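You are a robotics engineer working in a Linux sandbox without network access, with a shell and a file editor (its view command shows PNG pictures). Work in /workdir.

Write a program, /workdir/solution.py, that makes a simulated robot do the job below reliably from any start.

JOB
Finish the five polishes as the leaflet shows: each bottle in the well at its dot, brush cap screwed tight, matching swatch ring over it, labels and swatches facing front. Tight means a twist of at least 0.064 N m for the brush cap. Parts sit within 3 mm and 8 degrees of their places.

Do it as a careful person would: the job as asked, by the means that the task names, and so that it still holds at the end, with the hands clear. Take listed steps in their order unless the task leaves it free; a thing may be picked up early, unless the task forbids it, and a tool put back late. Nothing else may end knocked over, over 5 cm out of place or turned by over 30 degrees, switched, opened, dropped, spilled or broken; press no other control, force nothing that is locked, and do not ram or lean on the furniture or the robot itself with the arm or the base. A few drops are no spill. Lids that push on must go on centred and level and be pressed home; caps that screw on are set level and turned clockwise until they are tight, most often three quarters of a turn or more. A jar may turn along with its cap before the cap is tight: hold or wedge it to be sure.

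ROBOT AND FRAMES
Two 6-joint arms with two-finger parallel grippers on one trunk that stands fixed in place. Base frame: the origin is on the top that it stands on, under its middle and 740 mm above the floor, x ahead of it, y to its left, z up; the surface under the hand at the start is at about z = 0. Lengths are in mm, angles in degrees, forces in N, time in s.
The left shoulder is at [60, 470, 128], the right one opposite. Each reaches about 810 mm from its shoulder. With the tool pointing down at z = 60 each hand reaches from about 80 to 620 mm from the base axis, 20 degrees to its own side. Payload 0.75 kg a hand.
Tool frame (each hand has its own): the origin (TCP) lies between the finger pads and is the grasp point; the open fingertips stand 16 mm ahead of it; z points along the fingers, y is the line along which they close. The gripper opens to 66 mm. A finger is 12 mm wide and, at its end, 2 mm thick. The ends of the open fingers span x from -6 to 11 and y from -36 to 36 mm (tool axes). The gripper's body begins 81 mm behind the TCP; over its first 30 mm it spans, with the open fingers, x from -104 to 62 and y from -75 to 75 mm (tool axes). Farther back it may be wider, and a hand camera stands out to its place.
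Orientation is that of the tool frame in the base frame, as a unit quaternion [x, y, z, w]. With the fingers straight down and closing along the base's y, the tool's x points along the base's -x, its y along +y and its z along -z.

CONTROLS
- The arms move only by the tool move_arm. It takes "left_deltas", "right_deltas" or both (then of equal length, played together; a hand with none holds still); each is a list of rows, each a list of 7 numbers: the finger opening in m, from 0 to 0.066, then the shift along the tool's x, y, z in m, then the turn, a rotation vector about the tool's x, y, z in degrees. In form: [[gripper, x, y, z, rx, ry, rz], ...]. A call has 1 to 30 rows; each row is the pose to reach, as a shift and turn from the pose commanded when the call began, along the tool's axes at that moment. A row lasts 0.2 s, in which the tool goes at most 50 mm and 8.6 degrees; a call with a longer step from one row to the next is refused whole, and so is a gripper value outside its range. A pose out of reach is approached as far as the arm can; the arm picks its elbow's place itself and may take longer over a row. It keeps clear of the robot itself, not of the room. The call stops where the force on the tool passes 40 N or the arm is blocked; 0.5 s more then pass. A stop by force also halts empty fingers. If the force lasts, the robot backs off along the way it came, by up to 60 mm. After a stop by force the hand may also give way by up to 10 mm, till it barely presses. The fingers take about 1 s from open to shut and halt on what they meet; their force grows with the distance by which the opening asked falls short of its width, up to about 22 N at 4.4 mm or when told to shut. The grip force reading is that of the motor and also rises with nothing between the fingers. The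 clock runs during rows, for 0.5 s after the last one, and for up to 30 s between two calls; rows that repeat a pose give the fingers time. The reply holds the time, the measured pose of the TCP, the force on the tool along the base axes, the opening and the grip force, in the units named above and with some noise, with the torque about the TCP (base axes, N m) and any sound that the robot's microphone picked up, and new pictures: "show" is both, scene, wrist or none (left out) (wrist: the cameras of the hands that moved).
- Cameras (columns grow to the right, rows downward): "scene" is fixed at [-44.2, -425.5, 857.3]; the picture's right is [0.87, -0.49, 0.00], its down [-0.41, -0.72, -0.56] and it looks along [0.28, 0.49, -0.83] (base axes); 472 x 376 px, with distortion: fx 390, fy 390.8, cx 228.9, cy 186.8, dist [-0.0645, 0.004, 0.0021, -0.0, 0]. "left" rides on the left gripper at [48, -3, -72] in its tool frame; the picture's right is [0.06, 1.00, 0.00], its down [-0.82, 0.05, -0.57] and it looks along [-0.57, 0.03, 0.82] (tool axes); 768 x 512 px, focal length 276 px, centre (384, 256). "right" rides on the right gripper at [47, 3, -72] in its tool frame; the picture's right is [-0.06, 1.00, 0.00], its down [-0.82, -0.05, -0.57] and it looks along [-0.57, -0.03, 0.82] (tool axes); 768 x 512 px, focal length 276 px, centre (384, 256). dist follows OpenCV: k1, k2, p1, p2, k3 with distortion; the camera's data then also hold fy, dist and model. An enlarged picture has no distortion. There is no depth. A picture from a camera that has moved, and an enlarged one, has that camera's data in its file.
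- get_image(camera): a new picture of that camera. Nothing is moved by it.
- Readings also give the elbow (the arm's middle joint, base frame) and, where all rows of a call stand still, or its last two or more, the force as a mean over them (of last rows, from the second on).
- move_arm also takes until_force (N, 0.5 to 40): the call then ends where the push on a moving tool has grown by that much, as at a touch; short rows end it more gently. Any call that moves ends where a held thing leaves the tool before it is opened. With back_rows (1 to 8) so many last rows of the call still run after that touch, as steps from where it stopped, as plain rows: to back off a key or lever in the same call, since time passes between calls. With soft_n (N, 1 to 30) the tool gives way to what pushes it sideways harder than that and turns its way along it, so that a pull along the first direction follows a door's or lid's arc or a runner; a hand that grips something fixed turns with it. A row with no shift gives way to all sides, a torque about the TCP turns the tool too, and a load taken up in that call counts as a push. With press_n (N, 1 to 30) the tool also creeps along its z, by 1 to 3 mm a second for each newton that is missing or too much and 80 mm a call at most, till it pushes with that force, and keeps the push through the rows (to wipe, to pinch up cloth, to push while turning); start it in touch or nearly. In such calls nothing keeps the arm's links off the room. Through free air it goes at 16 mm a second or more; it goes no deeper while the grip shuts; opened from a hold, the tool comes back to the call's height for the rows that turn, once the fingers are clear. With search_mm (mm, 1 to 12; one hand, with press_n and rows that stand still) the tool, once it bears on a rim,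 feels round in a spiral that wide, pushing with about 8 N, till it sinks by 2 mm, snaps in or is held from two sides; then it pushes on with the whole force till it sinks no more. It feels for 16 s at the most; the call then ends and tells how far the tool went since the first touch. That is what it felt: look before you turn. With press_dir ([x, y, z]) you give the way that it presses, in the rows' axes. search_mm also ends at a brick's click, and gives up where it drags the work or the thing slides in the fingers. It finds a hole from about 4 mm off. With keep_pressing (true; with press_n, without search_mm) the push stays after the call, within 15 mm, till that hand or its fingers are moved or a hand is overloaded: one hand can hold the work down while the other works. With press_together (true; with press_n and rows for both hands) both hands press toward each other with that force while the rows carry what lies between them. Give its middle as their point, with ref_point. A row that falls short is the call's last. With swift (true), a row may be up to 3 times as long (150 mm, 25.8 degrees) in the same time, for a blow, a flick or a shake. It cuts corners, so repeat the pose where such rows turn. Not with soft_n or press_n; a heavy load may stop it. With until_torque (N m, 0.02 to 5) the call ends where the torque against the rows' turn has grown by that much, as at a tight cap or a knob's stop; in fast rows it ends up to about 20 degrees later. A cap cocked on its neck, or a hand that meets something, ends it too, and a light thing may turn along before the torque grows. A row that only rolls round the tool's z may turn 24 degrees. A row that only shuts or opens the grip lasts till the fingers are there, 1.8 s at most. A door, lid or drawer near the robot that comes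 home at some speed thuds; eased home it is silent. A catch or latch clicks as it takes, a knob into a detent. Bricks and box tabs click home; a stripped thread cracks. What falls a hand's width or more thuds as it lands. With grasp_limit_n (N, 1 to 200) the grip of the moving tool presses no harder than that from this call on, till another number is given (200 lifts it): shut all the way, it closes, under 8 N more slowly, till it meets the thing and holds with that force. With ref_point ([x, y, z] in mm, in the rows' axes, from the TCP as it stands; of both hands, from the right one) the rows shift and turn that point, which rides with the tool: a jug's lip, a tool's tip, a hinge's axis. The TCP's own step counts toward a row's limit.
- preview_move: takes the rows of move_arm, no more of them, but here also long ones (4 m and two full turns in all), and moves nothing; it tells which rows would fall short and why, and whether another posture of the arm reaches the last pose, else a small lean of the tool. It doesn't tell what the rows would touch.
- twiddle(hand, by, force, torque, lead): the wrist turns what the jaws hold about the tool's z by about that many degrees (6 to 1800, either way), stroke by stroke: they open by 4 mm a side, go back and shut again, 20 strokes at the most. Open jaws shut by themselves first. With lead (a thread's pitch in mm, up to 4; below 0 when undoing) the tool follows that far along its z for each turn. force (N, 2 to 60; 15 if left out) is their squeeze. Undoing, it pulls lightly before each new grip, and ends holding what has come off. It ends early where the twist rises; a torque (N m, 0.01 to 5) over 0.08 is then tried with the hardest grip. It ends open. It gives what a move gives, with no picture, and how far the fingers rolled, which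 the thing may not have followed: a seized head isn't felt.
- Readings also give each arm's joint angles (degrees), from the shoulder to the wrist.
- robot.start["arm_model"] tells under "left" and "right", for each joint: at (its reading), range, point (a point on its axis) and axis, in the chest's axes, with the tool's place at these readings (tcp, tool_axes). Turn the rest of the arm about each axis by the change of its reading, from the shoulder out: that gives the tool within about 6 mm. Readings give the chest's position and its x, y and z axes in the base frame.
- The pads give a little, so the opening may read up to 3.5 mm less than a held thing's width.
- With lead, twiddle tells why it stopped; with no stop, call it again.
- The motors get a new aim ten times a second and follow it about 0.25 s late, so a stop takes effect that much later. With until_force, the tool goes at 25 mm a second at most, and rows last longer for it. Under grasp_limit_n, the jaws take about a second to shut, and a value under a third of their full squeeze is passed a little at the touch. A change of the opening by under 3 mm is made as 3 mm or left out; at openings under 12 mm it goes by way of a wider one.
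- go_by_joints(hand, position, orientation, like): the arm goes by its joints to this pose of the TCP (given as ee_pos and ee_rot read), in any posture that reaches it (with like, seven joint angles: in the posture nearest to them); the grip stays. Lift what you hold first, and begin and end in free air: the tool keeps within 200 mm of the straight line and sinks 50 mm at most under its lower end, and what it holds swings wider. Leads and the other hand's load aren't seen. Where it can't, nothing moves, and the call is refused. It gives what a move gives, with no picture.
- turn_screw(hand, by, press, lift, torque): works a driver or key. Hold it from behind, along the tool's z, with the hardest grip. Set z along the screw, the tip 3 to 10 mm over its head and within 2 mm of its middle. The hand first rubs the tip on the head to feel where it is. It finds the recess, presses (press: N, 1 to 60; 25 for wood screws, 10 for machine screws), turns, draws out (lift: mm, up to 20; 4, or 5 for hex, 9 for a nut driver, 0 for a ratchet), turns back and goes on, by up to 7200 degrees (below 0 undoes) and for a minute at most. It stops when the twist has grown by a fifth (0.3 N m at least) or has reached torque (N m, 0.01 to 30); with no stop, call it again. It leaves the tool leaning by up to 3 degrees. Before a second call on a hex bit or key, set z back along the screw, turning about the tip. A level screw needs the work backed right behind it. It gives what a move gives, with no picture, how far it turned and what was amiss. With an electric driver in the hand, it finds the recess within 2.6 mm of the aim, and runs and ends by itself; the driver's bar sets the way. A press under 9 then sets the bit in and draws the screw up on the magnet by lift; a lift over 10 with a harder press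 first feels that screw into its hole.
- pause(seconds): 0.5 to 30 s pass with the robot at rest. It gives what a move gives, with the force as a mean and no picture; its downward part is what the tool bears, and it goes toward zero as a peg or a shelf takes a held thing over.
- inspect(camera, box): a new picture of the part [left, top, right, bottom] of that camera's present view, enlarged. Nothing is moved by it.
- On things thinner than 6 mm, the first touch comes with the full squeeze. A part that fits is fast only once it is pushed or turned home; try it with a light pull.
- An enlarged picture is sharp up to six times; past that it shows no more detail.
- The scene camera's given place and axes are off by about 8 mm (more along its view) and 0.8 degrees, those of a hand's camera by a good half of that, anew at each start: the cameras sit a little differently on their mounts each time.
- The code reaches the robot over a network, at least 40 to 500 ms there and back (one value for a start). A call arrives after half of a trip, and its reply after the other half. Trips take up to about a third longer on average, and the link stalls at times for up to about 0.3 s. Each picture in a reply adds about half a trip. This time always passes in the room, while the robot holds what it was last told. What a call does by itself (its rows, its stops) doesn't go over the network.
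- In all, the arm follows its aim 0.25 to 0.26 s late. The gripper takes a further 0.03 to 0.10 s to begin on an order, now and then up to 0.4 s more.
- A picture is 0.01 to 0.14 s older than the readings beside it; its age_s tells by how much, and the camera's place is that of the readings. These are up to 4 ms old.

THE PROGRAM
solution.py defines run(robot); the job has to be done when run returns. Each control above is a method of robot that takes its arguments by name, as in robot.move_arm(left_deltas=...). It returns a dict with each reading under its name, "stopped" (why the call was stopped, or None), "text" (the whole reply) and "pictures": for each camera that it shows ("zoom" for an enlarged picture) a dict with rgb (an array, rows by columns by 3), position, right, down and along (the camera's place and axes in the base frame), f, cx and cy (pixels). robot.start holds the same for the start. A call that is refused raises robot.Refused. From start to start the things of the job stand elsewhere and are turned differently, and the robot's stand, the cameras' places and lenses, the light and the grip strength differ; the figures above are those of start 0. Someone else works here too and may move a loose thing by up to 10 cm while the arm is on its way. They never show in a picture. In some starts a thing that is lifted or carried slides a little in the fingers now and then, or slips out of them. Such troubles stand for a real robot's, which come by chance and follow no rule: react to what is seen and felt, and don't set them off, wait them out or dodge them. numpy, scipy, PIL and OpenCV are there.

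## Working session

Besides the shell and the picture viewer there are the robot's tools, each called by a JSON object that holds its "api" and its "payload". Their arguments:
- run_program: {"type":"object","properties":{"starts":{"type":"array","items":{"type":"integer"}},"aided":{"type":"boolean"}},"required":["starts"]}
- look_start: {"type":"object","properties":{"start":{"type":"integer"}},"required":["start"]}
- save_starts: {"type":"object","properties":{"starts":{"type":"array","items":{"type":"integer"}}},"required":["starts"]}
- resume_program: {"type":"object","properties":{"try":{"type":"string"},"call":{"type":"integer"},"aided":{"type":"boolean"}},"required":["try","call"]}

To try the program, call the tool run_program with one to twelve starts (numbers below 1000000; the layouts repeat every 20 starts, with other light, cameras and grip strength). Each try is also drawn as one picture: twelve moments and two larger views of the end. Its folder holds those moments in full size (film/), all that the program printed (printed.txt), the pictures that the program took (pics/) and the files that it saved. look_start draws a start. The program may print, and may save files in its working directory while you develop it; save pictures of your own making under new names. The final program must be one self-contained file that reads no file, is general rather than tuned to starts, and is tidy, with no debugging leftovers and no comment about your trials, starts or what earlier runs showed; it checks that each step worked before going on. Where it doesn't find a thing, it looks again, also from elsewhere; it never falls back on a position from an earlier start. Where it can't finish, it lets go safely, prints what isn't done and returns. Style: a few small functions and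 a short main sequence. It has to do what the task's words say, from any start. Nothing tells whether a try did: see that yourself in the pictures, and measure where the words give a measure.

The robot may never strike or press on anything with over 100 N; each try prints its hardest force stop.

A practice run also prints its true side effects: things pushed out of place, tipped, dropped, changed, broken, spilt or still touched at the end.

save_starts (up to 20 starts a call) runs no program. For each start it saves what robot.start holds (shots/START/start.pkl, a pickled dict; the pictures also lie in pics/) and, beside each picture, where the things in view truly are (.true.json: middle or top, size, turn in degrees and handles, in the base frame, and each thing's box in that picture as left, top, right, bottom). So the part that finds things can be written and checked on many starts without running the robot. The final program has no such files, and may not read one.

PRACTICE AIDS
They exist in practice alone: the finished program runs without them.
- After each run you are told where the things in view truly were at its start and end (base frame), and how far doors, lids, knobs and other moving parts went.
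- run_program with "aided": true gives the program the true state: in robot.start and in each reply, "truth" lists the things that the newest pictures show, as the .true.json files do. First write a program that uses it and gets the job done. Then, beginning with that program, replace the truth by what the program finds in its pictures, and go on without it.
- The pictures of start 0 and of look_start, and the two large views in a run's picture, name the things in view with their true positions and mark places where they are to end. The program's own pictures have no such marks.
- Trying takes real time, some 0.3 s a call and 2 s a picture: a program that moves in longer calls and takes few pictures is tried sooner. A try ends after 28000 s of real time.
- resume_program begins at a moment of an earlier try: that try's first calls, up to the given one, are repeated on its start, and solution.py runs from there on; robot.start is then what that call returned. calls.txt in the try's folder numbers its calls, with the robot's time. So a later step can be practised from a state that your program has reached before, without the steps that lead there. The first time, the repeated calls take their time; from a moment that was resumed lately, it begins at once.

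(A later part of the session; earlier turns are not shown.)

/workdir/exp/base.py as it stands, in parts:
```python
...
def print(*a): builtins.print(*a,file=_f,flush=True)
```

```bash
cat > /tmp/m036.py <<'E'
import numpy as np
D={496:((324,-60,90),"318 -59 90 319 57 90 317 -176 88 317 -118 87 317 -2 89","319 -3 90 320 -176 90 321 57 88 320 -58 91 320 -117 89"),
507:((400,6,85),"395 7 84 405 122 82 383 -109 84 389 -51 85 399 64 82","401 63 82 385 -109 83 407 121 82 396 6 83 391 -50 83"),
504:((226,19,87),"219 20 87 225 135 84 214 -96 87 217 -38 86 222 78 87","224 77 87 216 -96 87 227 134 85 221 19 89 219 -39 88"),
500:((358,57,100),"353 57 100 332 170 97 373 -58 100 362 -1 98 342 113 100","344 112 99 374 -57 99 335 170 98 354 58 101 364 0 99"),
506:((367,47,95),"361 47 95 351 162 92 370 -69 94 365 -11 92 356 105 92","358 105 92 373 -69 93 354 162 93 363 47 97 368 -11 93"),
489:((336,67,-94),"343 66 -97 335 -49 -95 351 182 -97 346 124 -96 339 9 -97","338 9 -96 349 181 -95 334 -49 -93 340 66 -97 345 123 -95"),
491:((273,50,-96),"279 49 -97 268 -66 -97 291 164 -99 285 106 -97 273 -9 -96","271 -9 -95 290 165 -98 266 -65 -98 277 50 -96 284 106 -98"),
493:((336,41,-88),"343 42 -88 348 -74 -88 338 157 -90 340 99 -88 345 -16 -90","344 -16 -90 335 156 -89 346 -75 -85 342 43 -88 339 99 -87"),
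494:((373,-57,-87),"380 -55 -87 385 -172 -89 374 60 -90 377 2 -87 382 -114 -89","382 -114 -87 373 60 -90 384 -172 -90 378 -55 -87 376 2 -88"),
497:((352,-22,-91),"358 -22 -93 357 -138 -93 360 94 -92 360 36 -93 358 -80 -94","356 -80 -93 358 94 -93 355 -137 -93 357 -21 -93 359 36 -93"),
498:((296,63,-98),"302 63 -98 287 -53 -98 319 177 -101 311 119 -101 294 5 -99","292 5 -99 317 177 -99 284 -53 -100 300 63 -99 310 120 -101"),
503:((283,47,-79),"290 49 -81 312 -65 -81 267 162 -81 279 105 -81 300 -9 -81","298 -9 -78 265 161 -81 310 -65 -78 288 49 -81 278 105 -80")}
for k,name in ((1,'bottles'),(2,'rings')):
    L=[]
    for s,e in D.items():
        x,y,a=e[0]; P=np.array(e[k].split(),float).reshape(-1,3); c,n=np.cos(np.radians(a)),np.sin(np.radians(a))
        q=(P[:,:2]-(x,y))@np.array([[c,-n],[n,c]]); w=np.round(q[:,1]/58); assert sorted(w)==[-2,-1,0,1,2]
        L+=list(np.c_[q[:,0],q[:,1]-58*w,P[:,2]-a])
    L=np.array(L); m=np.median(L[:,0]); print(name,'row offset %.1f'%m,'max off %.1f mm'%np.hypot(L[:,0]-m,L[:,1]).max(),'max turn',abs(L[:,2]).max())
E
python3 /tmp/m036.py
```

```text
Traceback (most recent call last):
  File "/tmp/m036.py", line 18, in <module>
    q=(P[:,:2]-(x,y))@np.array([[c,-n],[n,c]]); w=np.round(q[:,1]/58); assert sorted(w)==[-2,-1,0,1,2]
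                                                                              ^^^^^^^^^^^^^^^^^^^^^^^^
AssertionError
```

```bash
sed -i 's/@np.array(\[\[c,-n\],\[n,c\]\])/@np.array([[-n,c],[c,n]])/' /tmp/m036.py && python3 /tmp/m036.py
```

```text
bottles row offset 6.2 max off 1.9 mm max turn 3.0
rings row offset 4.6 max off 2.3 mm max turn 3.0
```

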